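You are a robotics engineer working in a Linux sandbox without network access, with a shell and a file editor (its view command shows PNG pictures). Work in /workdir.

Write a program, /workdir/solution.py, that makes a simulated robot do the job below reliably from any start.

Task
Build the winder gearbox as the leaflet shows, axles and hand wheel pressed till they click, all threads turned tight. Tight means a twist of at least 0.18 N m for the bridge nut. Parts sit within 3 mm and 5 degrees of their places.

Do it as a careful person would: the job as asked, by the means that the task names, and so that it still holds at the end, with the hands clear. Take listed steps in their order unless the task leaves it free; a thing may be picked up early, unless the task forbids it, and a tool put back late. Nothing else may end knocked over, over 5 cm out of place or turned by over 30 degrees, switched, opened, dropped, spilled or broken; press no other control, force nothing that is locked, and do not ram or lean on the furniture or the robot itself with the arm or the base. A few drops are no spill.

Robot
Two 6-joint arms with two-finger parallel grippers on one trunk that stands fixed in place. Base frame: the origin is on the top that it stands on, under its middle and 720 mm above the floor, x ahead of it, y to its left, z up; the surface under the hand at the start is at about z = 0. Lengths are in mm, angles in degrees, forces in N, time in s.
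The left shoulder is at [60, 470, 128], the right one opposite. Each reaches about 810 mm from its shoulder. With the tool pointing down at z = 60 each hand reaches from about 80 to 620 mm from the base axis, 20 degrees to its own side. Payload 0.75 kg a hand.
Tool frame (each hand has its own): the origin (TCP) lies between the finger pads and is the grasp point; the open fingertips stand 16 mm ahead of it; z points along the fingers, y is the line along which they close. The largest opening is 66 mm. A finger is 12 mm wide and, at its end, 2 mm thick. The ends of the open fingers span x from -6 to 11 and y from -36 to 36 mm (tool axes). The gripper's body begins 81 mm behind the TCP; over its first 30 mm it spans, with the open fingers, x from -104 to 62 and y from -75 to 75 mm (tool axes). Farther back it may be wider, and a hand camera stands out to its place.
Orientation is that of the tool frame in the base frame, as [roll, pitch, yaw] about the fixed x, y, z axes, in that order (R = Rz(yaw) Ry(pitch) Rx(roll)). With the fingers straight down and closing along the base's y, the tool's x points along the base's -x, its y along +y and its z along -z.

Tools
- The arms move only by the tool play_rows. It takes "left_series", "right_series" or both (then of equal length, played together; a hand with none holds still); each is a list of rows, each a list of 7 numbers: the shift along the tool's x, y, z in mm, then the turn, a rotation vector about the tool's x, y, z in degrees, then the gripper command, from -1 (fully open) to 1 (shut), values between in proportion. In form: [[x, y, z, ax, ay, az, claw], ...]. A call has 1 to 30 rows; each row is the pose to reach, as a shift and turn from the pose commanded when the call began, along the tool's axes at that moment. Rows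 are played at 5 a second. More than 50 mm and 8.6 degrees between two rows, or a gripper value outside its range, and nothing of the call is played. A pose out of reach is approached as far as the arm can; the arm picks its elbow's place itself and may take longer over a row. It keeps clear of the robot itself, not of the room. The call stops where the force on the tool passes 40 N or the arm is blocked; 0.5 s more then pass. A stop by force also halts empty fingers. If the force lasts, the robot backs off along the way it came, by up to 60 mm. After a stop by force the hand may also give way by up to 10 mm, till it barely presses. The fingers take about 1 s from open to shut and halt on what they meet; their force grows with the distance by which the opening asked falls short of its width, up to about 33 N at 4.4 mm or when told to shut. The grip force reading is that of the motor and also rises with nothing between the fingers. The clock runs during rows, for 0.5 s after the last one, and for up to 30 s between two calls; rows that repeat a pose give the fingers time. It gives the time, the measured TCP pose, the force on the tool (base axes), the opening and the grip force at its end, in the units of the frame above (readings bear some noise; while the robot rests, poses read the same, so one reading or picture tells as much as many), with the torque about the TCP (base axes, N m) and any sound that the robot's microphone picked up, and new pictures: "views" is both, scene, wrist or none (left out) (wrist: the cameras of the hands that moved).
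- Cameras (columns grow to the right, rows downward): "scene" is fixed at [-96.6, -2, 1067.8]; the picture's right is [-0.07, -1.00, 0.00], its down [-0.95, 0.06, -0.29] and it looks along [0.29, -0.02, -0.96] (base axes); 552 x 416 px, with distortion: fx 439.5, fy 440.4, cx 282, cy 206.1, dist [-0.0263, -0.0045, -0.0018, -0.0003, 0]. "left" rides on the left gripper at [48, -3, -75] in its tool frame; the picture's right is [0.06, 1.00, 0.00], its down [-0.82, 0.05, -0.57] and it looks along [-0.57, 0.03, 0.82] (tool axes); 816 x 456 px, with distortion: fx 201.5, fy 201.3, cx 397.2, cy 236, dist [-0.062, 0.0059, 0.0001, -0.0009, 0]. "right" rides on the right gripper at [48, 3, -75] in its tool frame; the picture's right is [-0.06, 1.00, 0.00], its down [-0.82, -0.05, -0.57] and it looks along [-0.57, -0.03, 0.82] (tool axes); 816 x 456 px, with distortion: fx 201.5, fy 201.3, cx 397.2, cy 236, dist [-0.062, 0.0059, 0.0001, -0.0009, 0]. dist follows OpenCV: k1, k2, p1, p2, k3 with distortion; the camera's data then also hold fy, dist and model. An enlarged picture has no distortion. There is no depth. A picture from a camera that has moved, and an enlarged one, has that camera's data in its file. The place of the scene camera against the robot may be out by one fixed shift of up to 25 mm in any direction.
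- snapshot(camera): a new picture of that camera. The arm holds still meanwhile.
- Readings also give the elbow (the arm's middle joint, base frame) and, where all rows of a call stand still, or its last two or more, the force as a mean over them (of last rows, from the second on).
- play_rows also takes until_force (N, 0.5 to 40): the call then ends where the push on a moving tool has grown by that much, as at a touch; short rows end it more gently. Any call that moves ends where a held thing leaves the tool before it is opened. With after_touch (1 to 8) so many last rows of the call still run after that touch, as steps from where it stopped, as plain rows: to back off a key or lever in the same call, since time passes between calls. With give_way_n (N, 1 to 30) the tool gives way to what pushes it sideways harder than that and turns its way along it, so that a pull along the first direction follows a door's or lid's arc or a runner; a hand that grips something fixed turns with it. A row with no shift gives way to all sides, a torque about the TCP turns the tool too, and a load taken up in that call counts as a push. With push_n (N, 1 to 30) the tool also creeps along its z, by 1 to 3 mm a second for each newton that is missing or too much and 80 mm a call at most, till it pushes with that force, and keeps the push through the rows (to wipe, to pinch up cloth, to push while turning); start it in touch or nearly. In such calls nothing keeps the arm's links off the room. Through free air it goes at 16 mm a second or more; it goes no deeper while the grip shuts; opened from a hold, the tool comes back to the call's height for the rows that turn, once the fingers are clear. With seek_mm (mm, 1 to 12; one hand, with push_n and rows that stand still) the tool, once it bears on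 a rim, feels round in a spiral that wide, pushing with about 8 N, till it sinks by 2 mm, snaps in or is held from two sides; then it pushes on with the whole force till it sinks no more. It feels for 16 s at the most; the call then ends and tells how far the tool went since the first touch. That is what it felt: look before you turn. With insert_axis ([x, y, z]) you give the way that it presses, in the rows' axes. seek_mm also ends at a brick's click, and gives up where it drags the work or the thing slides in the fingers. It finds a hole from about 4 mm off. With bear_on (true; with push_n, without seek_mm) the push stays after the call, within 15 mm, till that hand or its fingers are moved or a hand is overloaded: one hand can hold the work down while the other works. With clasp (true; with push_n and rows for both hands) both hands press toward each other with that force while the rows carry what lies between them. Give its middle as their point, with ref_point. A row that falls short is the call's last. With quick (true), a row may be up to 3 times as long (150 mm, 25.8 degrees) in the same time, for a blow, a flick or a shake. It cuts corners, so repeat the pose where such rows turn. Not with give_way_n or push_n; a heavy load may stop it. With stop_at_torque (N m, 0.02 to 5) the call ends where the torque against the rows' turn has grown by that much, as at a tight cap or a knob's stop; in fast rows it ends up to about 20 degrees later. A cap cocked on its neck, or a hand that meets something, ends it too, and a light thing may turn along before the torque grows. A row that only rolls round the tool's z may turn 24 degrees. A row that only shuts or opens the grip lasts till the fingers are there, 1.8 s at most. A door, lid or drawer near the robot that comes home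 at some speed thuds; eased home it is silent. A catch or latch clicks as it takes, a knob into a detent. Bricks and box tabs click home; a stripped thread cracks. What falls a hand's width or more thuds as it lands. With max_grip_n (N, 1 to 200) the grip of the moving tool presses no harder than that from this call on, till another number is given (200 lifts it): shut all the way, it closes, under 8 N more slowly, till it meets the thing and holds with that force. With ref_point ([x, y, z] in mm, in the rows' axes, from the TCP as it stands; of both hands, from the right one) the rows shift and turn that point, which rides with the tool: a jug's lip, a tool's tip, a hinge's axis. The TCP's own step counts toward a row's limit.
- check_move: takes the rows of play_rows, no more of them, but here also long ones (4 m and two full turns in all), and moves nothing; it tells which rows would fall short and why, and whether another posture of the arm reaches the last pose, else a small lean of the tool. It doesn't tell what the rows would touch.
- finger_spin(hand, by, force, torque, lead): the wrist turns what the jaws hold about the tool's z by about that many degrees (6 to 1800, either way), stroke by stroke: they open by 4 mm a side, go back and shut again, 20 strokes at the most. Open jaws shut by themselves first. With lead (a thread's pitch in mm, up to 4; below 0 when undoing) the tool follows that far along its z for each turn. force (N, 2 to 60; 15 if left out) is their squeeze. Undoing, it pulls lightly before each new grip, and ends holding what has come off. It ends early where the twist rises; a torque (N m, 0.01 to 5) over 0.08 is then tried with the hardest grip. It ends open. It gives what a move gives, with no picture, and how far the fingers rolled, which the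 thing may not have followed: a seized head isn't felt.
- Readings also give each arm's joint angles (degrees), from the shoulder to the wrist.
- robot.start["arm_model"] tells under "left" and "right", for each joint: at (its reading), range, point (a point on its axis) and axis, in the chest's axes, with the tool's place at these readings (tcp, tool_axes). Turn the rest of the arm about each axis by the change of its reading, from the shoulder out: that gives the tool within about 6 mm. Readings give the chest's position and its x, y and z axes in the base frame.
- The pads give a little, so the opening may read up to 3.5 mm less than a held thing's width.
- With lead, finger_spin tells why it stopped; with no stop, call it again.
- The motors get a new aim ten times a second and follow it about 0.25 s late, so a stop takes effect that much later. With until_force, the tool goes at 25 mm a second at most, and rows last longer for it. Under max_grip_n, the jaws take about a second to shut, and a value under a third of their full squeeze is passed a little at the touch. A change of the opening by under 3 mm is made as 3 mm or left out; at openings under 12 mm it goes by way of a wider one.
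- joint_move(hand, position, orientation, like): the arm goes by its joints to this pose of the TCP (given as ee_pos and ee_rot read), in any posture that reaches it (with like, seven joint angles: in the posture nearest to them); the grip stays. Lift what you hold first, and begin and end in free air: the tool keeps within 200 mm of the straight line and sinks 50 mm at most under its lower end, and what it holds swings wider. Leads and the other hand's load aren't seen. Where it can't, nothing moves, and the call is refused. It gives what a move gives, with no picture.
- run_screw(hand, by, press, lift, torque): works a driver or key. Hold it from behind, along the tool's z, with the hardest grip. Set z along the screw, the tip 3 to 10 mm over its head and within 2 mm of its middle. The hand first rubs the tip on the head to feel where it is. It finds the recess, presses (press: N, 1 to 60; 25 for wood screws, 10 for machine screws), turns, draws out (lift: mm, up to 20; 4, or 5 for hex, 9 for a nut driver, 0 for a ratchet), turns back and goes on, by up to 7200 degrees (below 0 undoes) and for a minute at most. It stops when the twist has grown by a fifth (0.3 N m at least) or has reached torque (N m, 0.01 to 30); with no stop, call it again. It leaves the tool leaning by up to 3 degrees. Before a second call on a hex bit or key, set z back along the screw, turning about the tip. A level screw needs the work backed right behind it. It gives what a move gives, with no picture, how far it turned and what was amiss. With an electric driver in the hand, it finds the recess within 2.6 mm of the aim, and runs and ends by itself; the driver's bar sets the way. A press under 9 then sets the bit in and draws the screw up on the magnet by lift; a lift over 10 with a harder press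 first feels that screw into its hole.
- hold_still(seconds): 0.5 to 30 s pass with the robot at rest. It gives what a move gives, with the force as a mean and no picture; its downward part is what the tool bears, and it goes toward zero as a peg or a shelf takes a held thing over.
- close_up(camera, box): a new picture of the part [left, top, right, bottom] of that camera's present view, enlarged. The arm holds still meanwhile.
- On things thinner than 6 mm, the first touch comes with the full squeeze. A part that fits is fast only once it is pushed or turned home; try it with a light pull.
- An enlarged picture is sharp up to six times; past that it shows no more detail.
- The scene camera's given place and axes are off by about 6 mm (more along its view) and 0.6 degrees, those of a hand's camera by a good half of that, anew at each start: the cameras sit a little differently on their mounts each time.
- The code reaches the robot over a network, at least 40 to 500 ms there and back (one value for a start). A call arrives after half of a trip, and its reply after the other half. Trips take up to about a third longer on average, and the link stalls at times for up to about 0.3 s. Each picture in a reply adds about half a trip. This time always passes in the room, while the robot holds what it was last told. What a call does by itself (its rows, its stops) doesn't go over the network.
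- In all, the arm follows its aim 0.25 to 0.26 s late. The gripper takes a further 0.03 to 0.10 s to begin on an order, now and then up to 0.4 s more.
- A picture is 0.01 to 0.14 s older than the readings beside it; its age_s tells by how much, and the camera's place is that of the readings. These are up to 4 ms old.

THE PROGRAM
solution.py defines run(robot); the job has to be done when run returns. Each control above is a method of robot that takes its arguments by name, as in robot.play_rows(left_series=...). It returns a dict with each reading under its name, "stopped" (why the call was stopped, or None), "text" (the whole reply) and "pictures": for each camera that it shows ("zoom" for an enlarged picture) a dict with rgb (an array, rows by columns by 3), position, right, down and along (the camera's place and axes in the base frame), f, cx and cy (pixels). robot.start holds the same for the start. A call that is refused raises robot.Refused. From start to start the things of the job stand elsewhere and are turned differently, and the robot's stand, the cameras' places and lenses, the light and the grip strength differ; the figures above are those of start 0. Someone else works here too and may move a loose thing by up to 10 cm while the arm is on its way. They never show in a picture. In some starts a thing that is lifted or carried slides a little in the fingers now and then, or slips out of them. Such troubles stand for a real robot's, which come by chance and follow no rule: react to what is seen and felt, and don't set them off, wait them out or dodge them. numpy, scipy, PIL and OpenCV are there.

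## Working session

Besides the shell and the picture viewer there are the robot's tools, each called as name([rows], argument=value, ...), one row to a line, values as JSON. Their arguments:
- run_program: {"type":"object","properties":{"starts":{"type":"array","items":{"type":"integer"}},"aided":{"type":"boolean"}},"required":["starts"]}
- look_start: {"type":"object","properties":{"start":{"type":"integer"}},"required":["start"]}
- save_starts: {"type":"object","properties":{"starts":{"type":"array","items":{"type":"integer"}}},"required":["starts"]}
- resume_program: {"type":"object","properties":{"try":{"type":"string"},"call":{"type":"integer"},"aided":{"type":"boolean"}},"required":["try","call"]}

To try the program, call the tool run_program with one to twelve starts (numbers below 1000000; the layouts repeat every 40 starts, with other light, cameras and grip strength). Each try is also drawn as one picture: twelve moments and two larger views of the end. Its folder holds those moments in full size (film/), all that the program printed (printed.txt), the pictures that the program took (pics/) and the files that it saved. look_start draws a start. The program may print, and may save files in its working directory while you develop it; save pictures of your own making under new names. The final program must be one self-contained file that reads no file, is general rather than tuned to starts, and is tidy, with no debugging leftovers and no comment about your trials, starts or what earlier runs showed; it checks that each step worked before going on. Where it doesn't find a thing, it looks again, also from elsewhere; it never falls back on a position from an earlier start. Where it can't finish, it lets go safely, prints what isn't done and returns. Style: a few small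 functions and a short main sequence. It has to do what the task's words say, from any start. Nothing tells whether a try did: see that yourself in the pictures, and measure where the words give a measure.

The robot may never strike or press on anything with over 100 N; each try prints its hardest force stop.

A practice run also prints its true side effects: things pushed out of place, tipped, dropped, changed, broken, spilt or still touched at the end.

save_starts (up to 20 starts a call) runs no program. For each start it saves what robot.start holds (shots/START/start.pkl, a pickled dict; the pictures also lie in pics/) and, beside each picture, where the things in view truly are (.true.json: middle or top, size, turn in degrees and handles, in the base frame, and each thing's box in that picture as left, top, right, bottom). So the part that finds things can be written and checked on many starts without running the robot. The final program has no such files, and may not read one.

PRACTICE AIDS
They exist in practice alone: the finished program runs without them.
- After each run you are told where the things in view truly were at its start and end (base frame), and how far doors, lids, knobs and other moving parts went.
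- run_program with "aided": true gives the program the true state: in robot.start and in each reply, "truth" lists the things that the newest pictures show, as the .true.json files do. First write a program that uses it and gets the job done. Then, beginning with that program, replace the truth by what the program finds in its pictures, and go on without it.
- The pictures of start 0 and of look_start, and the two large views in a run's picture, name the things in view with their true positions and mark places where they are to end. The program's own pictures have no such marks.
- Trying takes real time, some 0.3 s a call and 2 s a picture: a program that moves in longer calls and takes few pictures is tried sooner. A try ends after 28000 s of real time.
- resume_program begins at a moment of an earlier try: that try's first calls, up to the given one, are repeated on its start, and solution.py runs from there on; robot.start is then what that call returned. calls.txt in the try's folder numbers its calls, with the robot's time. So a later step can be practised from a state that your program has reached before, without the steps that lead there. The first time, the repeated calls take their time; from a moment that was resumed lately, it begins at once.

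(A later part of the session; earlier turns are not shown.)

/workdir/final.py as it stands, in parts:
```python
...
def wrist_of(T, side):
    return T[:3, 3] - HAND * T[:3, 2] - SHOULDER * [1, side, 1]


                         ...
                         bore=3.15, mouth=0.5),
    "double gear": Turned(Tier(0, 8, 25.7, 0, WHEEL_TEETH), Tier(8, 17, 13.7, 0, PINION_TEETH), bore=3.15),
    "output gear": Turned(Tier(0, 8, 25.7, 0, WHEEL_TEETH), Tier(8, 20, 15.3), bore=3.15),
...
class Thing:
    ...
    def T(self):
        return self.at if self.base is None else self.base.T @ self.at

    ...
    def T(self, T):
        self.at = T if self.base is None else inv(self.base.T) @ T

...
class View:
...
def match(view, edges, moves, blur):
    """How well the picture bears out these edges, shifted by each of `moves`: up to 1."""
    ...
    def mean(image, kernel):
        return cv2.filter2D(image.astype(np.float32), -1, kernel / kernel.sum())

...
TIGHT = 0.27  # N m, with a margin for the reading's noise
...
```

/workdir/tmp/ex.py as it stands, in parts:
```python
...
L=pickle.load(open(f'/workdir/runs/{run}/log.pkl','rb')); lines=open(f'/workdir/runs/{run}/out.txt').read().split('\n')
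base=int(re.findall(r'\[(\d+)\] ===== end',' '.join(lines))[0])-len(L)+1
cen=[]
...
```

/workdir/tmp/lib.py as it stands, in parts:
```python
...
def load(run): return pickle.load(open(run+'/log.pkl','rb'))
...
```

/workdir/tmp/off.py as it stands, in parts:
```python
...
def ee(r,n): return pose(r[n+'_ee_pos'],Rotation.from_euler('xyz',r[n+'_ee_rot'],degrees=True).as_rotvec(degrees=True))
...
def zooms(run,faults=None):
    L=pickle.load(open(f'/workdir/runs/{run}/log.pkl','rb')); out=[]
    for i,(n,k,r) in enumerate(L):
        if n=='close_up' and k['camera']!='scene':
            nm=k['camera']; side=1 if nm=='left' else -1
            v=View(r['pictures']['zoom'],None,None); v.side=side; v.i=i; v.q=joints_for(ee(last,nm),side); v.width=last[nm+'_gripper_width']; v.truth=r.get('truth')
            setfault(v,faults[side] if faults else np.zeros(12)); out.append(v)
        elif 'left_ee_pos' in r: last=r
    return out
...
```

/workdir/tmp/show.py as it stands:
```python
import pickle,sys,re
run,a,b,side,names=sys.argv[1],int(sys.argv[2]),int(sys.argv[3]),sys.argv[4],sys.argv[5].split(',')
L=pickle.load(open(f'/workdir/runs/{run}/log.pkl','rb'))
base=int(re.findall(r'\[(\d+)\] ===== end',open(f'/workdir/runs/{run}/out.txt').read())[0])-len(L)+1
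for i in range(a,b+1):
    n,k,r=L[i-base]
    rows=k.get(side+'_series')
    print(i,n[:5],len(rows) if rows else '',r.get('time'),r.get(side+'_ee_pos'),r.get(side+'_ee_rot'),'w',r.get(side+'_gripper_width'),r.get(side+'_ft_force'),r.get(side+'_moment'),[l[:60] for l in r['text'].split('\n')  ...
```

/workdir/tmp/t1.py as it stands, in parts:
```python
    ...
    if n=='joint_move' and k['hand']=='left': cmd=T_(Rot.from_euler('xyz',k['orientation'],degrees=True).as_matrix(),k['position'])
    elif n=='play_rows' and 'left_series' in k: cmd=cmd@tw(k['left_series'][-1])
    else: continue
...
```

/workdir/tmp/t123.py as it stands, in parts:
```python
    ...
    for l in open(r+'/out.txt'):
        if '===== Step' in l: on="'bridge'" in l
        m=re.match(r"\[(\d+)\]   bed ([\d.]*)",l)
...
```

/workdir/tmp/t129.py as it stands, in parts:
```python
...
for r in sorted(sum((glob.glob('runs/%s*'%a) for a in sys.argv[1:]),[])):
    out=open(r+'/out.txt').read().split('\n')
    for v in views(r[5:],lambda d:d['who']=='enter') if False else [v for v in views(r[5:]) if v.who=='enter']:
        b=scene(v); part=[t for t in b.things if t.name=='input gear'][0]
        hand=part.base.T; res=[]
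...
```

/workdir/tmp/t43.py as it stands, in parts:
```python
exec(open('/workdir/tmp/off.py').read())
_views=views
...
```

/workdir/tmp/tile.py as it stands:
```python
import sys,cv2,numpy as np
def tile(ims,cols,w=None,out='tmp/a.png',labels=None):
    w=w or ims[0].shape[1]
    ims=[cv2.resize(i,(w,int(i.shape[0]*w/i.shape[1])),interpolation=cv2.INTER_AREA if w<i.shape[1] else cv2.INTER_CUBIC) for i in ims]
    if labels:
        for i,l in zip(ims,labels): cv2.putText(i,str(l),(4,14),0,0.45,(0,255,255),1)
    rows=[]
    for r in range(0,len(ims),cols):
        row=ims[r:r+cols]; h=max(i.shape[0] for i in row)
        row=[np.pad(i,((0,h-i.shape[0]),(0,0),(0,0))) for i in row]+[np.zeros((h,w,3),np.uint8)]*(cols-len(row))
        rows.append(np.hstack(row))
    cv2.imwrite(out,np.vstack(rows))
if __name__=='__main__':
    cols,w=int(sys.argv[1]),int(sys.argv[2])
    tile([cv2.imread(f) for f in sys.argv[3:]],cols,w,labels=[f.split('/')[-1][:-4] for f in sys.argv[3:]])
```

```bash
cd /workdir && python3 tmp/show.py 088_start12 938 1012 left nut,bed,bridge | cut -c1-330; R=runs/088_start12; ls $R/m9[3-9]* $R/m10[0-4]*; python3 tmp/tile.py 2 800 $R/m940_held.jpg $R/m1010_see_bed.jpg
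```

```text
938 play_ 16 1693.5 [190.4, -74.1, 140.5] [-179.2, 0.5, 104.4] w 25.1 [-4.2, 17.9, -3.6] [-0.03, 0.07, -0.13]  [('ox bed', [203.0, 43.0, 39.0], 0), ('bridge', [203.0, 43.0, 67.0], 0)]
939 play_ 6 1695.2 [193.9, -73.8, 116.3] [-178.9, -0.3, 105.3] w 25.1 [0.9, -9.3, -2.1] [-0.12, -0.14, -0.11]  [('ox bed', [203.0, 43.0, 39.0], 0), ('bridge', [203.0, 43.0, 67.0], 0)]
940 close  None None None w None None None  [('ox bed', [203.0, 43.0, 39.0], 0), ('bridge', [203.0, 43.0, 67.0], 0)]
941 play_ 4 1698.2 [197.5, -73.1, 105.0] [-179.2, -0.2, 105.3] w 25.1 [5.5, -23.9, 2.3] [0.09, 0.09, 0.12]  [('ox bed', [203.0, 43.0, 39.0], 0), ('bridge', [203.0, 43.0, 67.0], 0)]
942 play_ 2 1699.3 [198.2, -72.8, 105.6] [-179.4, -0.2, 105.1] w 25.1 [-2.9, 8.0, -2.3] [-0.09, 0.02, 0.12]  [('ox bed', [203.0, 43.0, 39.0], 0), ('bridge', [203.0, 43.0, 67.0], 0)]
943 play_ 2 1700.3 [198.2, -72.8, 105.6] [-179.4, -0.2, 105.1] w 25.1 [2.9, -9.2, 1.5] [0.05, 0.1, 0.12]  [('ox bed', [203.0, 43.0, 39.0], 0), ('bridge', [203.0, 43.0, 67.0], 0)]
944 play_ 2 1701.3 [196.7, -70.9, 108.8] [-179.2, -0.8, 105.1] w 25.1 [-4.8, 17.5, -3.5] [-0.07, -0.07, 0.01]  [('ox bed', [203.0, 43.0, 39.0], 0), ('bridge', [203.0, 43.0, 67.0], 0)]
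945 play_ 2 1702.2 [198.3, -73.5, 108.8] [-179.4, 0.1, 105.1] w 25.1 [1.7, -6.4, 2.3] [0.09, 0.09, 0.01]  [('ox bed', [203.0, 43.0, 39.0], 0), ('bridge', [203.0, 43.0, 67.0], 0)]
946 play_ 2 1703.2 [198.3, -72.9, 106.0] [-179.4, -0.2, 105.1] w 25.1 [2.8, -12.6, 2.7] [0.08, 0.11, 0.0]  [('ox bed', [203.0, 43.0, 39.0], 0), ('bridge', [203.0, 43.0, 67.0], 0)]
947 play_ 2 1704.2 [197.8, -71.0, 110.2] [-179.4, -0.7, 105.1] w 25.1 [-4.2, 17.4, -3.0] [-0.1, 0.03, -0.05]  [('ox bed', [203.0, 43.0, 39.0], 0), ('bridge', [203.0, 43.0, 67.0], 0)]
948 play_ 2 1705.2 [197.6, -72.5, 110.0] [-179.3, -0.2, 105.1] w 25.1 [-4.0, 14.9, -1.9] [0.02, -0.07, -0.03]  [('ox bed', [203.0, 43.0, 39.0], 0), ('bridge', [203.0, 43.0, 67.0], 0)]
949 play_ 8 1707.4 [197.9, -73.2, 103.5] [-179.3, -0.9, 105.1] w 25.1 [-3.1, 16.2, 3.6] [-0.1, 0.02, -0.03]  [('ox bed', [203.0, 43.0, 39.0], 0), ('bridge', [203.0, 43.0, 67.0], 0)]
950 play_ 2 1708.5 [191.3, -71.2, 112.1] [-179.2, -1.1, 105.0] w 25.1 [3.1, -10.2, -2.6] [-0.07, -0.08, -0.12]  [('ox bed', [203.0, 43.0, 39.0], 0), ('bridge', [203.0, 43.0, 67.0], 0)]
951 play_ 3 1709.7 [192.4, -74.0, 110.2] [-179.2, -0.2, 105.3] w 25.1 [5.1, -22.0, 2.0] [0.11, -0.04, -0.1]  [('ox bed', [203.0, 43.0, 39.0], 0), ('bridge', [203.0, 43.0, 67.0], 0)]
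952 play_ 2 1710.7 [193.4, -74.9, 110.0] [-179.4, 0.1, 105.4] w 25.1 [-2.9, 11.9, -3.6] [0.08, 0.07, -0.02]  [('ox bed', [203.0, 43.0, 39.0], 0), ('bridge', [203.0, 43.0, 67.0], 0)]
953 play_ 2 1711.6 [193.7, -73.9, 111.3] [-179.5, -0.1, 105.4] w 25.1 [1.5, -3.6, -0.5] [-0.02, 0.1, -0.05]  [('ox bed', [203.0, 43.0, 39.0], 0), ('bridge', [203.0, 43.0, 67.0], 0)]
954 play_ 2 1712.7 [192.1, -71.7, 111.1] [-179.2, -0.9, 105.3] w 25.1 [0.5, -0.2, -0.6] [0.03, -0.11, 0.04]  [('ox bed', [203.0, 43.0, 39.0], 0), ('bridge', [203.0, 43.0, 67.0], 0)]
955 play_ 2 1713.7 [192.6, -71.8, 112.9] [-179.4, -0.7, 105.4] w 25.1 [-3.3, 16.2, -3.3] [-0.13, 0.05, -0.01]  [('ox bed', [203.0, 43.0, 39.0], 0), ('bridge', [203.0, 43.0, 67.0], 0)]
956 play_ 2 1714.7 [194.0, -73.7, 115.9] [-179.6, -0.2, 105.4] w 25.1 [-3.2, 13.3, -2.5] [-0.02, 0.07, -0.01]  [('ox bed', [203.0, 43.0, 39.0], 0), ('bridge', [203.0, 43.0, 67.0], 0)]
957 play_ 2 1715.7 [193.3, -74.1, 111.7] [-179.4, -0.3, 105.4] w 25.1 [2.8, -11.9, 2.7] [0.12, -0.04, 0.0]  [('ox bed', [203.0, 43.0, 39.0], 0), ('bridge', [203.0, 43.0, 67.0], 0)]
958 play_ 2 1716.7 [192.7, -72.3, 111.5] [-179.4, -0.8, 105.3] w 25.1 [2.6, -11.6, 2.0] [-0.02, 0.07, -0.07]  [('ox bed', [203.0, 43.0, 39.0], 0), ('bridge', [203.0, 43.0, 67.0], 0)]
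959 play_ 8 1718.9 [193.5, -72.6, 101.2] [-179.4, -2.1, 105.4] w 25.1 [-5.3, 19.2, 0.3] [-0.19, 0.2, 0.03]  [('ox bed', [203.0, 43.0, 39.0], 0), ('bridge', [203.0, 43.0, 67.0], 0)]
960 play_ 1 1719.7 [193.5, -72.7, 101.2] [-179.4, -2.1, 105.4] w 25.1 [3.9, -12.8, 10.2] [0.4, 0.08, -0.01]  [('ox bed', [203.0, 43.0, 39.0], 0), ('bridge', [203.0, 43.0, 67.0], 0)]
961 play_ 15 1724.1 [193.9, -73.4, 100.3] [-179.5, 1.7, -45.5] w 25.1 [4.4, -16.9, 7.8] [0.23, -0.14, 0.17]  [('ox bed', [203.0, 43.0, 39.0], 0), ('bridge', [203.0, 43.0, 67.0], 0)]
962 play_ 3 1726.3 [194.1, -72.5, 101.2] [-179.3, 1.8, -45.7] w 38.3 [-1.7, 8.5, -1.4] [0.03, 0.07, -0.02]  [('ox bed', [203.0, 43.0, 39.0], 0), ('bridge', [203.0, 43.0, 67.0], 0)]
963 play_ 1 1727.1 [193.8, -73.7, 100.7] [-179.6, 1.6, -45.7] w 38.3 [-0.9, 6.4, -0.3] [0.1, -0.05, -0.01]  [('ox bed', [203.0, 43.0, 39.0], 0), ('bridge', [203.0, 43.0, 67.0], 0)]
964 play_ 14 1730.5 [193.5, -74.7, 100.3] [178.8, 1.0, -107.0] w 38.3 [0.8, 0.9, 1.3] [0.13, -0.04, -0.1]  [('ox bed', [203.0, 43.0, 39.0], 0), ('bridge', [203.0, 43.0, 67.0], 0)]
965 play_ 5 1732.3 [193.4, -74.0, 100.9] [178.6, 1.3, -106.5] w 25.1 [-4.7, 18.5, 0.0] [-0.18, -0.04, -0.14]  [('ox bed', [203.0, 43.0, 39.0], 0), ('bridge', [203.0, 43.0, 67.0], 0)]
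966 play_ 30 1740.9 [194.4, -73.6, 98.9] [-179.3, 1.8, -43.3] w 25.1 [-3.9, 13.5, 0.6] [0.12, -0.12, 0.16]  [('ox bed', [203.0, 43.0, 39.0], 0), ('bridge', [203.0, 43.0, 67.0], 0)]
967 play_ 1 1741.7 [194.4, -73.6, 98.9] [-179.4, 1.9, -45.7] w 25.1 [-2.8, 8.9, 0.0] [0.07, -0.2, 0.18]  [('ox bed', [203.0, 43.0, 39.0], 0), ('bridge', [203.0, 43.0, 67.0], 0)]
968 play_ 3 1743.1 [193.9, -74.0, 98.9] [-179.6, 1.9, -46.0] w 38.3 [-2.9, 9.8, 0.1] [0.1, -0.09, 0.18]  [('ox bed', [203.0, 43.0, 39.0], 0), ('bridge', [203.0, 43.0, 67.0], 0)]
969 play_ 1 1743.9 [193.8, -74.7, 98.8] [-179.7, 1.8, -46.0] w 38.3 [-0.8, 4.0, 0.7] [0.13, -0.05, 0.12]  [('ox bed', [203.0, 43.0, 39.0], 0), ('bridge', [203.0, 43.0, 67.0], 0)]
970 play_ 14 1747.4 [193.1, -73.4, 94.0] [178.3, 1.5, -106.7] w 38.3 [1.2, -7.9, 1.0] [0.09, -0.02, -0.14]  [('ox bed', [203.0, 43.0, 39.0], 0), ('bridge', [203.0, 43.0, 67.0], 0)]
971 play_ 5 1749.4 [193.7, -73.9, 91.6] [178.5, 1.4, -106.4] w 25.1 [5.6, -17.5, 2.4] [0.14, 0.11, -0.14]  [('ox bed', [203.0, 43.0, 39.0], 0), ('bridge', [203.0, 43.0, 67.0], 0)]
972 play_ 30 1758.0 [192.9, -73.5, 90.9] [-179.2, 2.3, -43.5] w 24.8 [-3.4, 12.6, -1.7] [-0.15, -0.15, 0.16]  [('ox bed', [202.0, 44.0, 39.0], 0), ('bridge', [202.0, 43.0, 67.0], 0)]
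973 play_ 1 1758.8 [192.1, -73.6, 90.9] [-179.3, 2.6, -45.7] w 24.8 [3.6, -15.9, 1.7] [0.27, -0.09, 0.14]  [('ox bed', [202.0, 44.0, 39.0], 0), ('bridge', [202.0, 43.0, 67.0], 0)]
974 play_ 3 1760.2 [192.2, -73.6, 91.1] [-179.3, 2.6, -45.8] w 37.6 [-1.6, 6.3, -2.2] [-0.1, -0.12, 0.02]  [('ox bed', [202.0, 44.0, 39.0], 0), ('bridge', [202.0, 43.0, 67.0], 0)]
975 play_ 1 1761.0 [192.4, -74.1, 90.7] [-179.4, 2.4, -45.8] w 37.6 [3.9, -16.3, 2.2] [0.08, -0.07, 0.06]  [('ox bed', [202.0, 44.0, 39.0], 0), ('bridge', [202.0, 43.0, 67.0], 0)]
976 play_ 14 1764.4 [192.4, -72.4, 88.7] [178.0, 2.2, -106.8] w 37.6 [-0.1, 6.7, -4.0] [-0.13, -0.09, -0.11]  [('ox bed', [202.0, 44.0, 39.0], 0), ('bridge', [202.0, 43.0, 67.0], 0)]
977 play_ 5 1766.2 [191.1, -73.0, 89.1] [177.9, 2.0, -106.4] w 24.4 [1.7, -12.1, 0.0] [0.14, 0.0, -0.12]  [('ox bed', [202.0, 44.0, 39.0], 0), ('bridge', [202.0, 43.0, 67.0], 0)]
978 play_ 30 1773.6 [192.9, -73.3, 88.9] [-179.0, 2.3, -43.2] w 24.4 [5.0, -20.7, 3.3] [0.23, -0.11, 0.17]  [('ox bed', [203.0, 43.0, 39.0], 0), ('bridge', [202.0, 43.0, 67.0], 0)]
979 play_ 1 1774.4 [191.8, -72.7, 89.9] [-179.1, 2.6, -45.5] w 24.4 [-5.3, 21.6, -3.4] [-0.32, 0.01, 0.18]  [('ox bed', [202.0, 44.0, 40.0], 0), ('bridge', [202.0, 43.0, 68.0], 0)]
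980 play_ 3 1775.8 [192.0, -73.9, 89.0] [-179.3, 2.4, -45.9] w 37.6 [0.7, -4.9, -1.8] [0.0, -0.1, 0.12]  [('ox bed', [202.0, 44.0, 39.0], 0), ('bridge', [202.0, 43.0, 67.0], 0)]
981 play_ 1 1776.5 [192.1, -73.9, 89.2] [-179.3, 2.4, -45.9] w 37.6 [0.8, -4.6, -1.9] [-0.03, -0.06, 0.14]  [('ox bed', [202.0, 44.0, 39.0], 0), ('bridge', [202.0, 43.0, 67.0], 0)]
982 play_ 14 1779.9 [192.0, -73.7, 89.0] [178.2, 1.8, -106.9] w 37.6 [2.8, -14.8, 2.2] [0.09, -0.05, -0.12]  [('ox bed', [202.0, 44.0, 39.0], 0), ('bridge', [202.0, 43.0, 67.0], 0)]
983 play_ 5 1781.9 [191.3, -72.8, 89.0] [178.1, 2.0, -106.7] w 24.4 [-1.0, 5.2, -0.1] [-0.21, 0.02, -0.14]  [('ox bed', [202.0, 44.0, 39.0], 0), ('bridge', [202.0, 43.0, 67.0], 0)]
984 play_ 30 1789.8 [191.0, -73.0, 88.6] [-179.3, 2.5, -43.5] w 24.4 [2.4, -16.6, 4.1] [0.19, 0.06, 0.11]  [('ox bed', [202.0, 44.0, 39.0], 0), ('bridge', [201.0, 43.0, 67.0], 0)]
985 play_ 1 1790.6 [191.0, -73.0, 88.6] [-179.3, 2.5, -45.5] w 24.4 [4.5, -18.1, 3.2] [0.17, 0.08, 0.12]  [('ox bed', [202.0, 44.0, 39.0], 0), ('bridge', [201.0, 43.0, 67.0], 0)]
986 play_ 3 1792.0 [191.6, -73.8, 87.5] [-179.4, 2.2, -46.0] w 37.6 [2.9, -16.0, 0.3] [-0.06, 0.05, 0.07]  [('ox bed', [202.0, 44.0, 39.0], 0), ('bridge', [201.0, 43.0, 67.0], 0)]
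987 play_ 1 1792.8 [191.6, -72.5, 87.7] [-179.2, 2.4, -46.0] w 37.6 [-2.0, 6.1, -2.9] [-0.12, 0.0, 0.05]  [('ox bed', [202.0, 44.0, 39.0], 0), ('bridge', [201.0, 43.0, 67.0], 0)]
988 play_ 14 1796.2 [191.8, -73.9, 93.5] [178.4, 1.4, -107.2] w 37.6 [-1.1, 1.8, -0.7] [0.0, -0.03, -0.11]  [('ox bed', [202.0, 44.0, 39.0], 0), ('bridge', [201.0, 43.0, 67.0], 0)]
989 play_ 5 1798.0 [190.4, -74.5, 91.9] [178.5, 1.4, -106.9] w 24.4 [3.1, -17.7, 4.2] [0.26, 0.18, -0.11]  [('ox bed', [202.0, 44.0, 39.0], 0), ('bridge', [201.0, 43.0, 67.0], 0)]
990 play_ 30 1806.6 [192.7, -74.0, 90.8] [-179.5, 2.1, -43.4] w 24.8 [2.2, -11.1, 3.0] [0.16, -0.14, 0.18]  [('ox bed', [202.0, 43.0, 39.0], 0), ('bridge', [202.0, 43.0, 67.0], 0)]
991 play_ 1 1807.4 [192.6, -74.0, 90.8] [-179.5, 2.1, -45.5] w 24.8 [0.5, -7.0, 0.2] [0.04, 0.07, 0.15]  [('ox bed', [202.0, 43.0, 39.0], 0), ('bridge', [202.0, 43.0, 67.0], 0)]
992 play_ 3 1808.8 [193.5, -73.8, 91.0] [-179.4, 1.9, -45.9] w 37.6 [0.4, -7.9, 0.6] [0.09, 0.1, 0.11]  [('ox bed', [202.0, 43.0, 39.0], 0), ('bridge', [202.0, 43.0, 67.0], 0)]
993 play_ 1 1809.6 [193.4, -73.7, 87.6] [-179.3, 2.1, -45.9] w 37.6 [4.0, -18.3, 1.6] [0.07, 0.08, 0.08]  [('ox bed', [202.0, 43.0, 39.0], 0), ('bridge', [202.0, 43.0, 67.0], 0)]
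994 play_ 14 1813.0 [193.0, -74.4, 92.7] [178.5, 1.3, -107.1] w 37.6 [0.5, 1.5, -0.2] [-0.01, -0.02, -0.1]  [('ox bed', [202.0, 43.0, 39.0], 0), ('bridge', [202.0, 43.0, 67.0], 0)]
995 play_ 5 1814.8 [191.1, -74.0, 92.9] [178.4, 1.5, -106.8] w 24.4 [0.7, -2.5, -0.5] [0.06, 0.1, -0.15]  [('ox bed', [202.0, 43.0, 39.0], 0), ('bridge', [202.0, 43.0, 67.0], 0)]
996 play_ 30 1823.8 [192.0, -73.8, 92.0] [-179.5, 2.0, -43.3] w 24.8 [4.1, -15.9, 5.5] [0.12, -0.09, 0.19]  [('ox bed', [202.0, 43.0, 39.0], 0), ('bridge', [202.0, 43.0, 67.0], 0)]
997 play_ 1 1824.8 [192.0, -73.8, 92.0] [-179.6, 2.1, -45.6] w 24.8 [0.7, -5.9, 5.3] [0.12, 0.09, 0.19]  [('ox bed', [202.0, 43.0, 39.0], 0), ('bridge', [202.0, 43.0, 67.0], 0)]
998 play_ 3 1826.5 [192.5, -73.3, 93.4] [-179.5, 2.0, -45.7] w 37.6 [-0.5, 3.4, 0.4] [0.09, 0.06, -0.01]  [('ox bed', [202.0, 43.0, 39.0], 0), ('bridge', [202.0, 43.0, 67.0], 0)]
999 play_ 1 1827.3 [192.5, -73.3, 93.4] [-179.5, 2.0, -45.7] w 37.6 [-1.8, 4.1, 0.6] [0.08, 0.07, 0.0]  [('ox bed', [202.0, 43.0, 39.0], 0), ('bridge', [202.0, 43.0, 67.0], 0)]
1000 play_ 14 1830.8 [192.7, -74.9, 90.6] [178.6, 1.1, -106.8] w 37.6 [3.6, -12.4, 1.6] [0.1, -0.03, -0.1]  [('ox bed', [202.0, 43.0, 39.0], 0), ('bridge', [202.0, 43.0, 67.0], 0)]
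1001 play_ 5 1832.6 [191.2, -74.0, 90.0] [178.4, 1.4, -106.5] w 24.4 [-0.6, 1.6, -0.2] [-0.03, 0.08, -0.15]  [('ox bed', [202.0, 43.0, 39.0], 0), ('bridge', [202.0, 43.0, 67.0], 0)]
1002 play_ 30 1840.0 [189.9, -73.2, 89.7] [178.1, -1.2, -179.4] w 24.8 [-1.4, 6.3, -0.2] [-0.38, -0.03, 0.15]  [('ox bed', [202.0, 43.0, 39.0], 0), ('bridge', [201.0, 43.0, 67.0], 0)]
1003 play_ 30 1846.6 [190.9, -72.3, 89.0] [-179.4, -2.5, 106.9] w 24.4 [1.2, -10.0, 2.9] [0.17, -0.1, 0.14]  [('ox bed', [202.0, 43.0, 39.0], 0), ('bridge', [201.0, 43.0, 67.0], 0)]
1004 play_ 30 1853.6 [193.1, -72.7, 89.5] [-177.7, -0.3, 33.3] w 24.8 [-3.2, 9.2, -0.1] [-0.09, -0.23, 0.27]  [('ox bed', [202.0, 43.0, 40.0], 1), ('bridge', [203.0, 42.0, 67.0], 1)]
1005 play_ 30 1864.2 [189.8, -75.6, 88.9] [-179.6, 2.0, -40.8] w 21.1 [1.5, -12.4, 0.9] [0.07, -0.01, 0.23]  [('ox bed', [197.0, 47.0, 39.0], 0), ('bridge', [197.0, 46.0, 67.0], 0)]
1006 play_ 3 1866.0 [192.9, -75.0, 90.3] [-179.7, 1.7, -45.7] w 0.0 [-5.3, 19.2, -2.4] [-0.11, -0.03, 0.11] ['stopped in row 3 (left hand): the held thing left the tool; '] [('ox bed', [195.0, 53.0, 39.0], 0), ('bridge', [195.0, 52.0, 67.0], 0)]
1007 play_ 1 1866.8 [193.2, -76.8, 94.6] [179.7, 0.6, -45.7] w 0.0 [5.4, -22.8, 1.7] [0.13, 0.02, 0.03]  [('ox bed', [195.0, 53.0, 39.0], 0), ('bridge', [195.0, 52.0, 67.0], 0)]
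1008 play_ 3 1868.2 [193.0, -76.5, 94.6] [179.6, 0.6, -45.7] w 11.9 [4.9, -22.9, 1.4] [0.15, -0.04, 0.08]  [('ox bed', [195.0, 53.0, 39.0], 0), ('bridge', [195.0, 52.0, 67.0], 0)]
1009 play_ 6 1870.0 [193.1, -77.4, 139.9] [178.6, -1.0, -45.7] w 11.9 [-5.4, 19.2, -4.4] [-0.1, -0.02, -0.03]  [('ox bed', [195.0, 53.0, 39.0], 0), ('bridge', [195.0, 52.0, 67.0], 0)]
1010 close  None None None w None None None  [('ox bed', [195.0, 53.0, 39.0], 0), ('bridge', [195.0, 52.0, 67.0], 0)]
1011 play_ 2 1873.8 [192.4, -77.0, 139.6] [178.6, -0.7, -45.8] w 24.1 [-1.6, 1.7, -0.1] [-0.07, -0.1, 0.05]  [('ox bed', [195.0, 53.0, 39.0], 0), ('bridge', [195.0, 52.0, 67.0], 0)]
1012 play_ 3 1875.0 [192.4, -75.1, 172.8] [178.2, -1.6, -46.0] w 24.1 [3.6, -14.5, 1.4] [0.07, 0.12, 0.09]  [('ox bed', [195.0, 53.0, 39.0], 0), ('bridge', [195.0, 52.0, 67.0], 0)]
runs/088_start12/m1010_see_bed.jpg
runs/088_start12/m102_settle.jpg
runs/088_start12/m1040_settle.jpg
runs/088_start12/m104_settle.jpg
runs/088_start12/m931_settle.jpg
runs/088_start12/m933_settle.jpg
runs/088_start12/m940_held.jpg
runs/088_start12/m940_see_bed.jpg
runs/088_start12/m940_see_held.jpg
```

View /workdir/tmp/a.png

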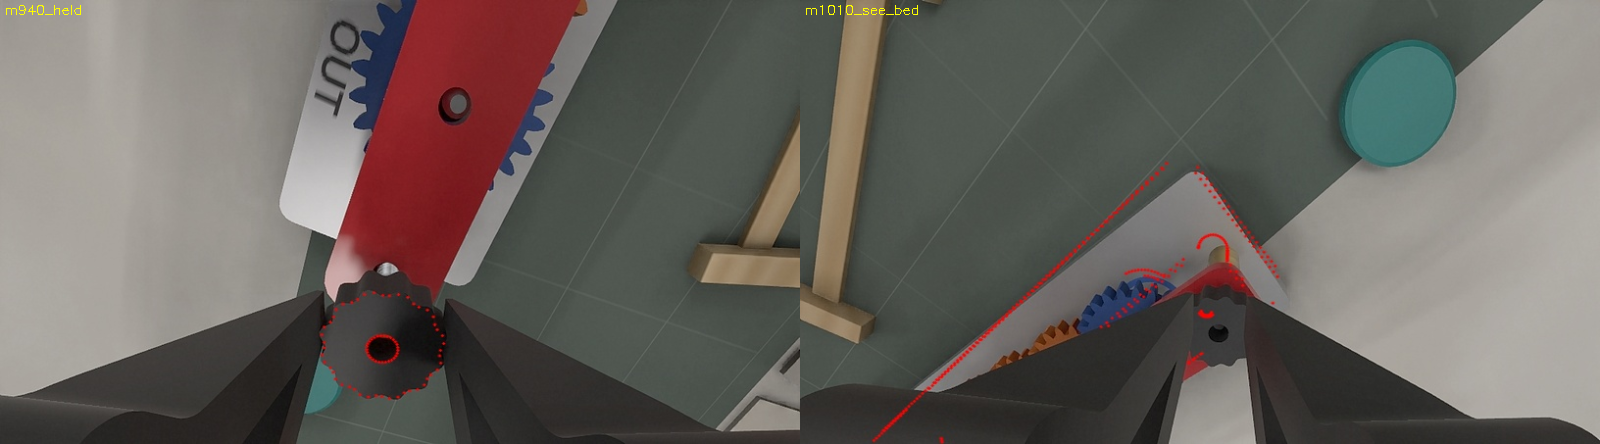

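```bash
cd /workdir && cat > tmp/t131.py <<'EOF'
exec(open('/workdir/tmp/off.py').read())
import re,os
rows=[]
for r in sorted(glob.glob('runs/0[7-8]*')):
    if not os.path.exists(r+'/log.pkl'): continue
    out=open(r+'/out.txt').read()
    if '===== tighten' not in out: continue
    L=pickle.load(open(r+'/log.pkl','rb')); base=int(re.findall(r'\[(\d+)\] ===== end',out)[0])-len(L)+1
    marks=[(int(a),b) for a,b in re.findall(r'\[(\d+)\] ===== (\w+)',out)]
    for (a,t),(b,_) in zip(marks,marks[1:]):
        if t!='tighten': continue
        seg=[l for l in out.split('\n') if l.startswith('[') and a<int(l[1:l.index(']')])<=b] if 1 else 0
        tn=[int(l[1:l.index(']')]) for l in seg if ' turned ' in l]
        if len(tn)<3: continue
        k=L[tn[0]-base][1]; nm='left' if 'left_series' in k else 'right'; side=1 if nm=='left' else -1
        Ts=[ee(L[i-base][2],nm) for i in range(tn[0],tn[-1]) if nm+'_ee_pos' in L[i-base][2]]
        z=np.array([T[2,3] for T in Ts]); z-=np.polyval(np.polyfit(np.arange(len(z)),z,1),np.arange(len(z)))
        xy=np.array([T[:2,3] for T in Ts])
        tight=[l for l in seg if ' tight ' in l]
        rows.append((norm(wrist_of(Ts[0],side)),r[5:],a,z.std(),np.ptp(z),xy.std(0).max(),tight[0][:40] if tight else 'NOT TIGHT'))
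for x in sorted(rows): print('%.0f %s %d zstd %.1f ptp %.1f xy %.1f %s'%x)
EOF
python3 tmp/t131.py 2>&1 | tail -70
```

```text
283 086_start24 946 zstd 0.3 ptp 1.2 xy 0.7 [992] tight 2174.66 0.41 [0.15 0.07 0.2 
296 086_start21 971 zstd 0.2 ptp 1.1 xy 0.5 [1018] tight 2157.18 0.45 [0.15 0.1  0.1
375 086_start23 749 zstd 0.5 ptp 2.4 xy 0.5 [795] tight 2232.46 0.51 [0.15 0.16 0.17
377 083_start13 525 zstd 0.2 ptp 0.8 xy 0.5 [570] tight 2167.11 0.48 [0.15 0.17 0.16
378 083_start20 749 zstd 0.3 ptp 1.1 xy 0.6 [798] tight 2161.07 0.40 [0.15 0.09 0.1 
387 088_start32 869 zstd 0.6 ptp 3.9 xy 0.6 [921] tight 2167.73 0.44 [0.15 0.14 0.15
389 088_start12 873 zstd 0.4 ptp 2.0 xy 0.9 [924] tight 2170.12 0.43 [0.15 0.12 0.16
402 083_start17 680 zstd 0.3 ptp 1.0 xy 0.5 [728] tight 2189.22 0.54 [0.15 0.17 0.19
412 083_start14 569 zstd 0.3 ptp 1.3 xy 0.8 NOT TIGHT
419 088_start27 540 zstd 0.2 ptp 1.1 xy 0.3 [588] tight 2191.26 0.55 [0.15 0.11 0.16
426 086_start25 557 zstd 0.3 ptp 1.0 xy 0.6 [606] tight 2217.82 0.66 [0.15 0.12 0.15
426 086_start26 714 zstd 0.3 ptp 1.6 xy 0.6 [759] tight 2169.61 0.40 [0.15 0.1  0.1 
432 083_start19 717 zstd 0.3 ptp 1.1 xy 0.7 [766] tight 2163.64 0.38 [0.15 0.1  0.16
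443 088_start28 775 zstd 0.4 ptp 1.7 xy 0.5 [820] tight 2172.58 0.46 [0.15 0.19 0.11
449 086_start29 741 zstd 0.4 ptp 1.9 xy 0.6 [794] tight 2170.02 0.45 [0.15 0.12 0.14
450 086_start21 875 zstd 0.3 ptp 1.3 xy 0.7 [920] tight 2166.63 0.46 [0.15 0.09 0.13
452 083_start19 626 zstd 0.4 ptp 2.1 xy 0.4 [674] tight 2196.81 0.52 [0.15 0.1  0.14
454 086_start18 670 zstd 0.3 ptp 1.4 xy 0.7 NOT TIGHT
455 086_start25 651 zstd 0.2 ptp 1.0 xy 0.7 [699] tight 2193.62 0.54 [0.15 0.15 0.14
457 088_start30 683 zstd 0.2 ptp 0.9 xy 0.6 [732] tight 2169.15 0.44 [0.15 0.12 0.15
457 086_start26 803 zstd 0.3 ptp 1.2 xy 0.6 [852] tight 2216.45 0.64 [0.15 0.13 0.14
464 088_start30 592 zstd 0.3 ptp 1.2 xy 0.6 [641] tight 2193.31 0.45 [0.15 0.17 0.12
465 088_start27 629 zstd 0.2 ptp 1.1 xy 0.7 [677] tight 2189.67 0.59 [0.15 0.1  0.18
468 086_start29 656 zstd 0.5 ptp 2.2 xy 0.5 [701] tight 2166.87 0.44 [0.15 0.08 0.12
469 088_start31 633 zstd 0.2 ptp 0.8 xy 0.7 [692] tight 2308.11 0.48 [0.15 0.15 0.14
470 088_start31 734 zstd 0.3 ptp 1.2 xy 0.7 [782] tight 2243.71 0.51 [0.15 0.1  0.14
471 088_start28 679 zstd 0.4 ptp 1.7 xy 0.5 [731] tight 2164.34 0.47 [0.15 0.17 0.11
475 086_start24 855 zstd 0.3 ptp 1.4 xy 0.5 [902] tight 2170.15 0.48 [0.15 0.09 0.11
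485 086_start18 817 zstd 0.3 ptp 1.4 xy 0.8 [864] tight 2168.45 0.45 [0.15 0.13 0.16
486 088_start32 791 zstd 0.3 ptp 1.2 xy 0.7 [840] tight 2202.41 0.50 [0.15 0.18 0.12
493 083_start14 705 zstd 0.3 ptp 1.3 xy 0.7 [752] tight 2164.59 0.38 [0.15 0.11 0.11
495 083_start17 761 zstd 0.2 ptp 0.8 xy 0.9 [806] tight 2163.45 0.45 [0.15 0.13 0.1 
543 083_start20 650 zstd 0.9 ptp 3.2 xy 0.8 [704] tight 2168.65 0.43 [0.15 0.08 0.14
546 086_start23 648 zstd 0.2 ptp 1.0 xy 0.6 [695] tight 2170.65 0.53 [0.15 0.16 0.12
575 083_start13 598 zstd 1.2 ptp 5.8 xy 1.0 [655] tight 2161.85 0.44 [0.15 0.18 0.16
591 088_start12 959 zstd 3.2 ptp 9.9 xy 1.1 NOT TIGHT
```

```bash
cd /workdir && cat > tmp/t132.py <<'EOF'
exec(open('/workdir/tmp/off.py').read())
import re,os
rows=[]
for r in sorted(glob.glob('runs/08[3-9]*')):
    if not os.path.exists(r+'/log.pkl'): continue
    out=open(r+'/out.txt').read()
    L=pickle.load(open(r+'/log.pkl','rb')); base=int(re.findall(r'\[(\d+)\] ===== end',out)[0])-len(L)+1
    lines=[(int(l[1:l.index(']')]),l[l.index(']')+2:]) for l in out.split('\n') if re.match(r'\[\d+\] ',l)]
    name=None;cur=None
    for n,l in lines:
        if l.startswith('===== Step'): name=re.findall(r"name='([^']*)', x=([-\d.]+)",l)[0]
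        if l.startswith('====='):
            if cur and 'span' in cur: rows.append(cur)
            cur=dict(run=r[5:],n=n,name=name,tries=0,pops=0,cen=0) if l.startswith('===== held') else None
        if not cur: continue
        if l.startswith('enter'):
            cur['tries']+=1
            if 'span' not in cur:
                k=L[n-base][1]; nm='left' if 'left_series' in k else 'right'; side=1 if nm=='left' else -1
                T=ee(L[n-base][2],nm); cur['span']=norm(wrist_of(T,side)); cur['lean']=np.degrees(np.arccos(-T[2,2]))
        if l.startswith('heard'): cur['pops']+=l.count('pop')
        if l.startswith('  centre'): cur['cen']+=1
for grp,f in (('axle',lambda n:n=='axle'),('other',lambda n:n not in('axle','bridge','nut'))):
  for lo,hi in ((0,400),(400,480),(480,530),(530,550),(550,565),(565,580),(580,610)):
    for l0,l1 in ((0,5),(5,40)):
        R=[x for x in rows if f(x['name'][0]) and lo<=x['span']<hi and l0<=x['lean']<l1]
        if R: print(grp,lo,hi,'lean',l0,len(R),'miss %.2f'%np.mean([x['tries']>1 for x in R]),'pops %.2f'%np.mean([x['pops'] for x in R]),'cen/try %.1f'%np.mean([x['cen']/x['tries'] for x in R]))
for x in rows:
    if x['name']==('double gear','-36.35') or x['name'][0]=='input gear': print(x['run'],x['name'][0],'%.0f %.0f'%(x['span'],x['lean']),x['tries'],x['pops'],end=' | ')
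EOF
python3 tmp/t132.py 2>&1 | tail -70
```

```text
axle 0 400 lean 0 6 miss 0.33 pops 0.00 cen/try 4.6
axle 0 400 lean 5 1 miss 0.00 pops 0.00 cen/try 7.0
axle 400 480 lean 0 16 miss 0.19 pops 0.00 cen/try 6.0
axle 400 480 lean 5 7 miss 0.00 pops 0.00 cen/try 4.9
axle 480 530 lean 0 21 miss 0.10 pops 0.00 cen/try 4.1
axle 480 530 lean 5 32 miss 0.25 pops 0.00 cen/try 4.8
axle 530 550 lean 0 6 miss 0.00 pops 0.00 cen/try 4.3
axle 530 550 lean 5 27 miss 0.19 pops 0.00 cen/try 4.2
axle 550 565 lean 0 1 miss 0.00 pops 0.00 cen/try 8.0
axle 550 565 lean 5 6 miss 0.00 pops 0.00 cen/try 5.0
other 0 400 lean 0 18 miss 0.06 pops 0.61 cen/try 3.8
other 400 480 lean 0 47 miss 0.00 pops 0.34 cen/try 3.3
other 400 480 lean 5 8 miss 0.25 pops 0.50 cen/try 4.8
other 480 530 lean 0 47 miss 0.02 pops 0.62 cen/try 3.7
other 480 530 lean 5 6 miss 0.00 pops 0.67 cen/try 3.0
other 530 550 lean 0 22 miss 0.05 pops 0.82 cen/try 2.6
other 530 550 lean 5 5 miss 0.00 pops 0.20 cen/try 4.4
other 550 565 lean 0 23 miss 0.00 pops 0.65 cen/try 3.7
other 550 565 lean 5 15 miss 0.00 pops 0.60 cen/try 3.5
other 565 580 lean 0 18 miss 0.00 pops 0.39 cen/try 2.8
other 565 580 lean 5 14 miss 0.07 pops 0.64 cen/try 5.0
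other 580 610 lean 5 1 miss 0.00 pops 0.00 cen/try 8.0
083_start12 input gear 443 2 1 0 | 083_start12 double gear 569 9 1 1 | 083_start13 input gear 428 3 1 0 | 083_start13 double gear 576 9 1 1 | 083_start14 input gear 469 3 1 0 | 083_start14 double gear 488 3 1 1 | 083_start17 input gear 459 5 1 0 | 083_start17 double gear 479 6 2 1 | 083_start19 input gear 571 4 1 0 | 083_start19 double gear 559 5 1 0 | 083_start20 input gear 541 2 1 0 | 083_start20 double gear 494 2 1 1 | 086_start18 input gear 500 5 1 0 | 086_start18 double gear 553 16 1 0 | 086_start21 input gear 436 3 1 0 | 086_start21 double gear 391 4 1 1 | 086_start22 input gear 449 3 1 0 | 086_start22 double gear 464 2 1 1 | 086_start23 input gear 531 3 1 0 | 086_start23 double gear 487 3 1 1 | 086_start24 input gear 456 3 1 0 | 086_start24 double gear 409 3 1 1 | 086_start25 input gear 548 22 1 0 | 086_start25 double gear 560 7 1 1 | 086_start26 input gear 475 2 1 0 | 086_start26 double gear 486 2 1 1 | 086_start29 input gear 554 15 1 0 | 086_start29 double gear 570 1 1 1 | 088_start12 input gear 445 2 1 0 | 088_start12 double gear 569 9 1 2 | 088_start16 input gear 517 1 1 0 | 088_start22 input gear 449 3 1 0 | 088_start22 double gear 465 3 1 2 | 088_start27 input gear 468 2 1 0 | 088_start27 double gear 499 9 1 1 | 088_start28 input gear 495 6 1 0 | 088_start28 double gear 564 4 1 2 | 088_start30 input gear 516 3 1 0 | 088_start30 double gear 558 8 1 1 | 088_start31 input gear 516 4 1 0 | 088_start31 double gear 563 5 1 1 | 088_start32 input gear 537 1 1 0 | 088_start32 double gear 547 1 1 1 | 
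```

```bash
cd /workdir && cat > tmp/t133.py <<'EOF'
import re,glob,os,sys
for r in sorted(sum((glob.glob('runs/%s*'%a) for a in sys.argv[1:]),[])):
    if not os.path.exists(r+'/out.txt'): continue
    on=0;s=''
    for l in open(r+'/out.txt'):
        if '===== Step' in l:
            on='gear' in l and 'input' not in l
            if on: s+='\n   '+re.findall(r'x=([-\d.]+)',l)[0]+':'
        elif '=====' in l and 'held' not in l: on=0
        if on:
            m=re.match(r'\[\d+\] (enter|down|again|coax) \[([^\]]*)\] F \[([^\]]*)\]',l)
            if m: v=[float(x) for x in m[2].split()]; s+=' %s(%.1f %.1f %.1f F%s)'%(m[1][0],v[0],v[1],v[2],m[3].split(',')[2].strip())
            if 'heard' in l: s+=' '+l.split('heard:')[1].strip().upper()
    print(r[5:],s)
EOF
python3 tmp/t133.py 083 086 088
```

```text
083_start12 
   -36.35: POP e(-1.5 -1.5 47.6 F-1.3) d(0.3 -0.0 0.2 F6.0)
   0: e(-0.2 -0.6 39.4 F-0.4) d(-0.2 0.5 -1.2 F9.1)
   36.35: POP e(1.8 -0.5 31.6 F2.2) d(-0.7 0.7 -1.0 F3.9)
   72.7: POP e(-2.0 -1.1 19.3 F-0.3) d(-0.7 -1.2 0.1 F7.6)
083_start13 
   -36.35: POP e(0.2 -0.0 49.3 F2.8) d(0.1 -0.5 -0.9 F6.5)
   0: e(-0.9 0.5 40.1 F1.8) d(-0.3 0.1 -1.2 F5.5)
   36.35: POP e(-0.8 -1.2 29.2 F1.6) d(0.8 -0.5 -0.9 F4.8)
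   72.7: POP e(-2.4 -1.4 19.5 F-0.6) d(-0.1 -0.5 -0.9 F7.2)
083_start14 
   -36.35: POP e(0.0 -0.3 48.5 F3.4) d(-0.5 -0.1 -0.3 F8.8)
   0: e(0.1 0.1 39.3 F1.8) d(0.2 0.2 -0.8 F6.5)
   36.35: POP e(0.9 -0.1 28.5 F0.4) d(-0.1 0.5 -0.2 F3.7)
   72.7: POP e(0.2 -0.9 21.2 F-0.1) d(0.1 0.0 0.2 F0.5)
083_start16 
083_start17 
   -36.35: e(0.3 -1.9 53.9 F7.1) POP e(-1.9 -1.3 47.1 F-1.2) d(0.3 -0.6 -0.4 F7.3)
   0: POP e(-0.8 1.6 37.8 F0.3) d(-0.8 -0.4 -0.5 F6.1)
   36.35: e(0.5 -0.3 32.5 F0.0) c(-0.0 -0.3 28.7 F3.8) d(-0.1 -0.1 -0.1 F8.0)
   72.7: POP e(-1.2 -2.1 18.5 F-1.5) d(-0.2 1.1 1.5 F3.1)
083_start18 
083_start19 
   -36.35: e(0.0 -0.3 49.2 F1.9) d(0.1 0.4 -0.3 F7.0)
   0: e(-0.3 -0.3 39.0 F0.0) POP d(-0.7 -0.3 -0.3 F4.1)
   36.35: POP e(-0.7 -1.1 30.4 F1.6) d(0.2 -0.2 -1.0 F5.6)
   72.7: POP e(0.5 -0.6 21.0 F1.5) d(-0.0 0.3 -0.6 F8.5)
083_start20 
   -36.35: POP e(-1.3 0.2 47.0 F1.8) d(0.3 -0.4 -0.5 F5.1)
   0: e(-1.0 -0.3 38.9 F-1.6) d(-0.1 -0.5 -0.4 F5.3)
   36.35: POP e(-0.7 -1.5 28.4 F0.0) SNAP d(0.2 -0.0 0.0 F7.2)
   72.7: POP e(0.4 -0.4 20.2 F1.3) d(-0.4 0.0 0.3 F8.4)
086_start18 
   -36.35: e(-0.5 -0.3 48.7 F0.5) d(-0.1 -0.0 0.2 F5.8)
   0: POP e(-0.9 -1.3 39.0 F2.7) d(0.3 -0.2 0.8 F6.6)
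   36.35: POP e(-1.4 0.1 28.4 F-0.7) d(-0.0 -0.4 0.2 F4.1)
   72.7: POP e(-0.8 -0.9 20.1 F-0.3) d(-0.5 -0.0 -0.6 F6.6)
086_start21 
   -36.35: POP e(-0.7 -2.0 46.9 F0.4) d(0.0 -0.9 -0.1 F8.2)
   0: e(-0.3 -0.5 39.3 F1.0) d(0.3 0.0 -0.6 F9.1)
   36.35: POP e(-0.7 0.9 29.4 F1.6) d(-0.0 0.7 -0.9 F10.9)
   72.7: POP e(-0.5 -1.4 20.4 F1.2) d(-0.5 -0.7 -1.5 F2.7)
086_start22 
   -36.35:
   -36.35: POP e(0.1 -0.4 46.6 F1.9) d(-0.3 0.1 -1.8 F7.6)
   0: e(-0.4 -0.5 38.8 F-1.7) d(0.1 -0.0 -0.6 F5.1)
   36.35: e(-1.8 0.4 34.3 F8.2) POP c(-1.2 -0.1 30.2 F2.8) SNAP d(-0.5 0.1 5.6 F13.1) POP a(-1.0 0.7 -1.1 F5.5)
   72.7: e(-1.4 -1.4 25.9 F5.5) POP e(-0.5 -1.0 20.2 F0.9) d(0.3 0.6 -1.3 F6.7)
086_start23 
   -36.35: POP e(-0.2 -1.3 46.9 F-0.1) d(-0.3 -0.2 -0.4 F5.3)
   0: e(-0.3 -0.4 38.3 F0.0) d(0.3 0.4 -0.8 F5.9)
   36.35: e(0.1 -0.4 30.4 F1.6) POP d(0.2 -0.3 -0.5 F6.1)
   72.7: POP e(-0.8 -0.4 20.6 F2.0) d(0.2 -0.0 -0.3 F7.9)
086_start24 
   -36.35: e(-0.9 0.3 47.5 F-0.7) POP d(-0.4 -0.1 6.3 F21.2) a(-0.0 0.3 -0.4 F7.1)
   0: POP e(-0.6 -0.5 38.7 F1.2) d(0.1 -0.2 -0.8 F10.9)
   36.35:
   36.35: POP e(-1.3 -0.5 29.6 F2.2) d(-0.7 0.2 -0.7 F6.9)
   72.7: POP e(1.4 0.7 20.6 F1.5) d(0.0 0.4 0.1 F11.1)
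086_start25 
   -36.35: e(0.3 0.1 50.3 F3.6) POP d(0.7 0.0 -0.4 F6.1)
   0: e(-0.0 0.2 39.1 F1.6) d(0.1 0.1 -0.7 F5.2)
   36.35: POP e(-0.5 -2.1 26.9 F-3.1) d(0.2 -0.3 -0.5 F2.2)
   72.7: POP e(-0.2 -0.7 20.6 F1.8) d(-0.3 0.9 -0.5 F7.7)
086_start26 
   -36.35: POP e(-2.0 -0.5 46.9 F0.6) d(-0.3 -0.4 -0.2 F6.6)
   0: POP e(0.8 -0.8 38.8 F-0.4) d(-0.4 -0.5 -0.9 F6.6)
   36.35:
   36.35: POP e(-0.7 0.0 31.3 F2.4) d(-0.2 -0.2 -0.6 F8.5)
   72.7: e(-0.9 -0.1 21.0 F-2.2) d(0.0 -0.1 -0.7 F2.2)
086_start29 
   -36.35: e(-0.2 -0.4 51.0 F3.2) POP c(-0.3 -0.5 49.3 F1.8) d(-0.1 -0.3 -0.8 F8.2)
   0: POP e(-1.9 0.5 37.7 F1.3) SNAP d(0.0 0.1 -0.8 F6.6)
   36.35:
   36.35: POP e(-1.5 0.4 29.2 F0.4) d(-0.8 -0.7 -0.7 F6.2)
   72.7: POP e(-0.5 -1.4 20.7 F1.6) d(-0.1 -0.5 -0.5 F7.3)
088_start12 
   -36.35: POP e(-1.0 -0.8 46.4 F-2.2) POP d(0.1 0.8 8.4 F13.8) a(0.4 -0.7 0.4 F7.8)
   0: e(0.3 0.6 42.5 F5.2) c(-0.0 1.0 41.5 F4.2) d(-0.1 -0.1 0.7 F4.3)
   36.35: POP e(2.5 -0.6 28.0 F0.0) d(-0.4 0.0 -0.9 F6.8)
   72.7: POP e(-0.2 0.2 21.5 F0.4) d(0.9 0.5 6.4 F16.1) POP a(1.6 0.5 6.1 F13.5) a(1.3 0.6 6.8 F15.1) a(1.6 0.2 -0.9 F10.7)
088_start16 
088_start22 
   -36.35: POP e(1.2 2.7 46.1 F-0.9) POP d(-1.8 -1.7 4.6 F12.3) a(-1.4 -1.9 4.1 F11.2) a(-0.8 -0.4 -0.0 F6.2)
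   0: e(-1.7 -0.1 42.2 F4.3) c(-0.1 0.4 37.0 F-1.2) d(-0.6 0.4 -0.4 F4.1)
   36.35:
   36.35: POP e(-0.5 -0.3 29.9 F2.3) d(0.2 -0.1 -1.1 F2.0)
   72.7: POP e(-0.6 -0.5 21.4 F3.8) d(-0.6 -0.5 -1.3 F7.4)
088_start27 
   -36.35: POP e(-1.2 -0.7 47.6 F1.3) d(-0.5 0.2 -0.0 F6.3)
   0: e(0.1 -0.6 38.0 F-1.9) d(0.2 -0.2 -0.6 F1.9)
   36.35: e(0.5 0.2 30.4 F1.6) POP d(1.0 -0.1 -0.6 F5.4)
   72.7: POP e(-0.5 0.0 21.2 F1.2) d(0.8 0.1 -0.5 F7.7)
088_start28 
   -36.35: POP e(-0.9 -0.6 49.3 F1.7) SNAP d(0.4 -0.2 6.6 F13.0) POP a(-0.3 -0.2 0.2 F5.3)
   0: e(-0.1 0.0 37.3 F-0.5) d(0.1 -0.1 -0.2 F3.2)
   36.35: POP e(0.6 -0.1 30.5 F1.7) d(-0.4 1.1 -0.1 F3.3)
   72.7: POP e(-1.4 -1.2 20.2 F0.6) d(-0.6 0.8 -0.3 F4.0)
088_start30 
   -36.35: POP e(-0.4 -0.0 48.8 F0.6) d(0.0 0.4 -0.1 F7.9)
   0: e(-0.2 -0.5 42.3 F4.9) c(0.1 -0.3 40.0 F4.1) d(-0.2 -0.3 -0.6 F4.7)
   36.35: POP e(-1.1 0.3 28.4 F-0.1) d(1.0 -0.6 -1.0 F8.9)
   72.7: POP e(1.0 0.6 20.4 F0.3) d(-0.9 -0.9 -0.5 F9.1)
088_start31 
   -36.35: POP e(-1.1 0.7 46.0 F-0.2) d(0.1 0.4 0.3 F9.5)
   0: POP e(-0.7 -0.7 40.9 F1.9) d(-0.3 -0.9 -0.5 F5.9)
   36.35: POP e(-0.6 -0.2 31.0 F1.7) d(-0.8 0.9 -1.2 F4.3)
   72.7: POP e(-0.1 -0.6 20.5 F2.4) d(0.4 -0.7 0.2 F7.0)
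088_start32 
   -36.35: POP e(-1.1 -0.1 46.9 F0.5) d(0.2 0.1 -0.1 F4.8)
   0: e(-0.5 -0.5 39.0 F-0.8) d(0.2 0.3 -0.7 F8.3)
   36.35: POP e(0.5 0.4 31.1 F1.9) SNAP d(0.1 0.3 -0.8 F5.3)
   72.7: POP e(-0.1 2.5 19.5 F-0.4) d(0.5 0.7 -0.8 F7.8)
```

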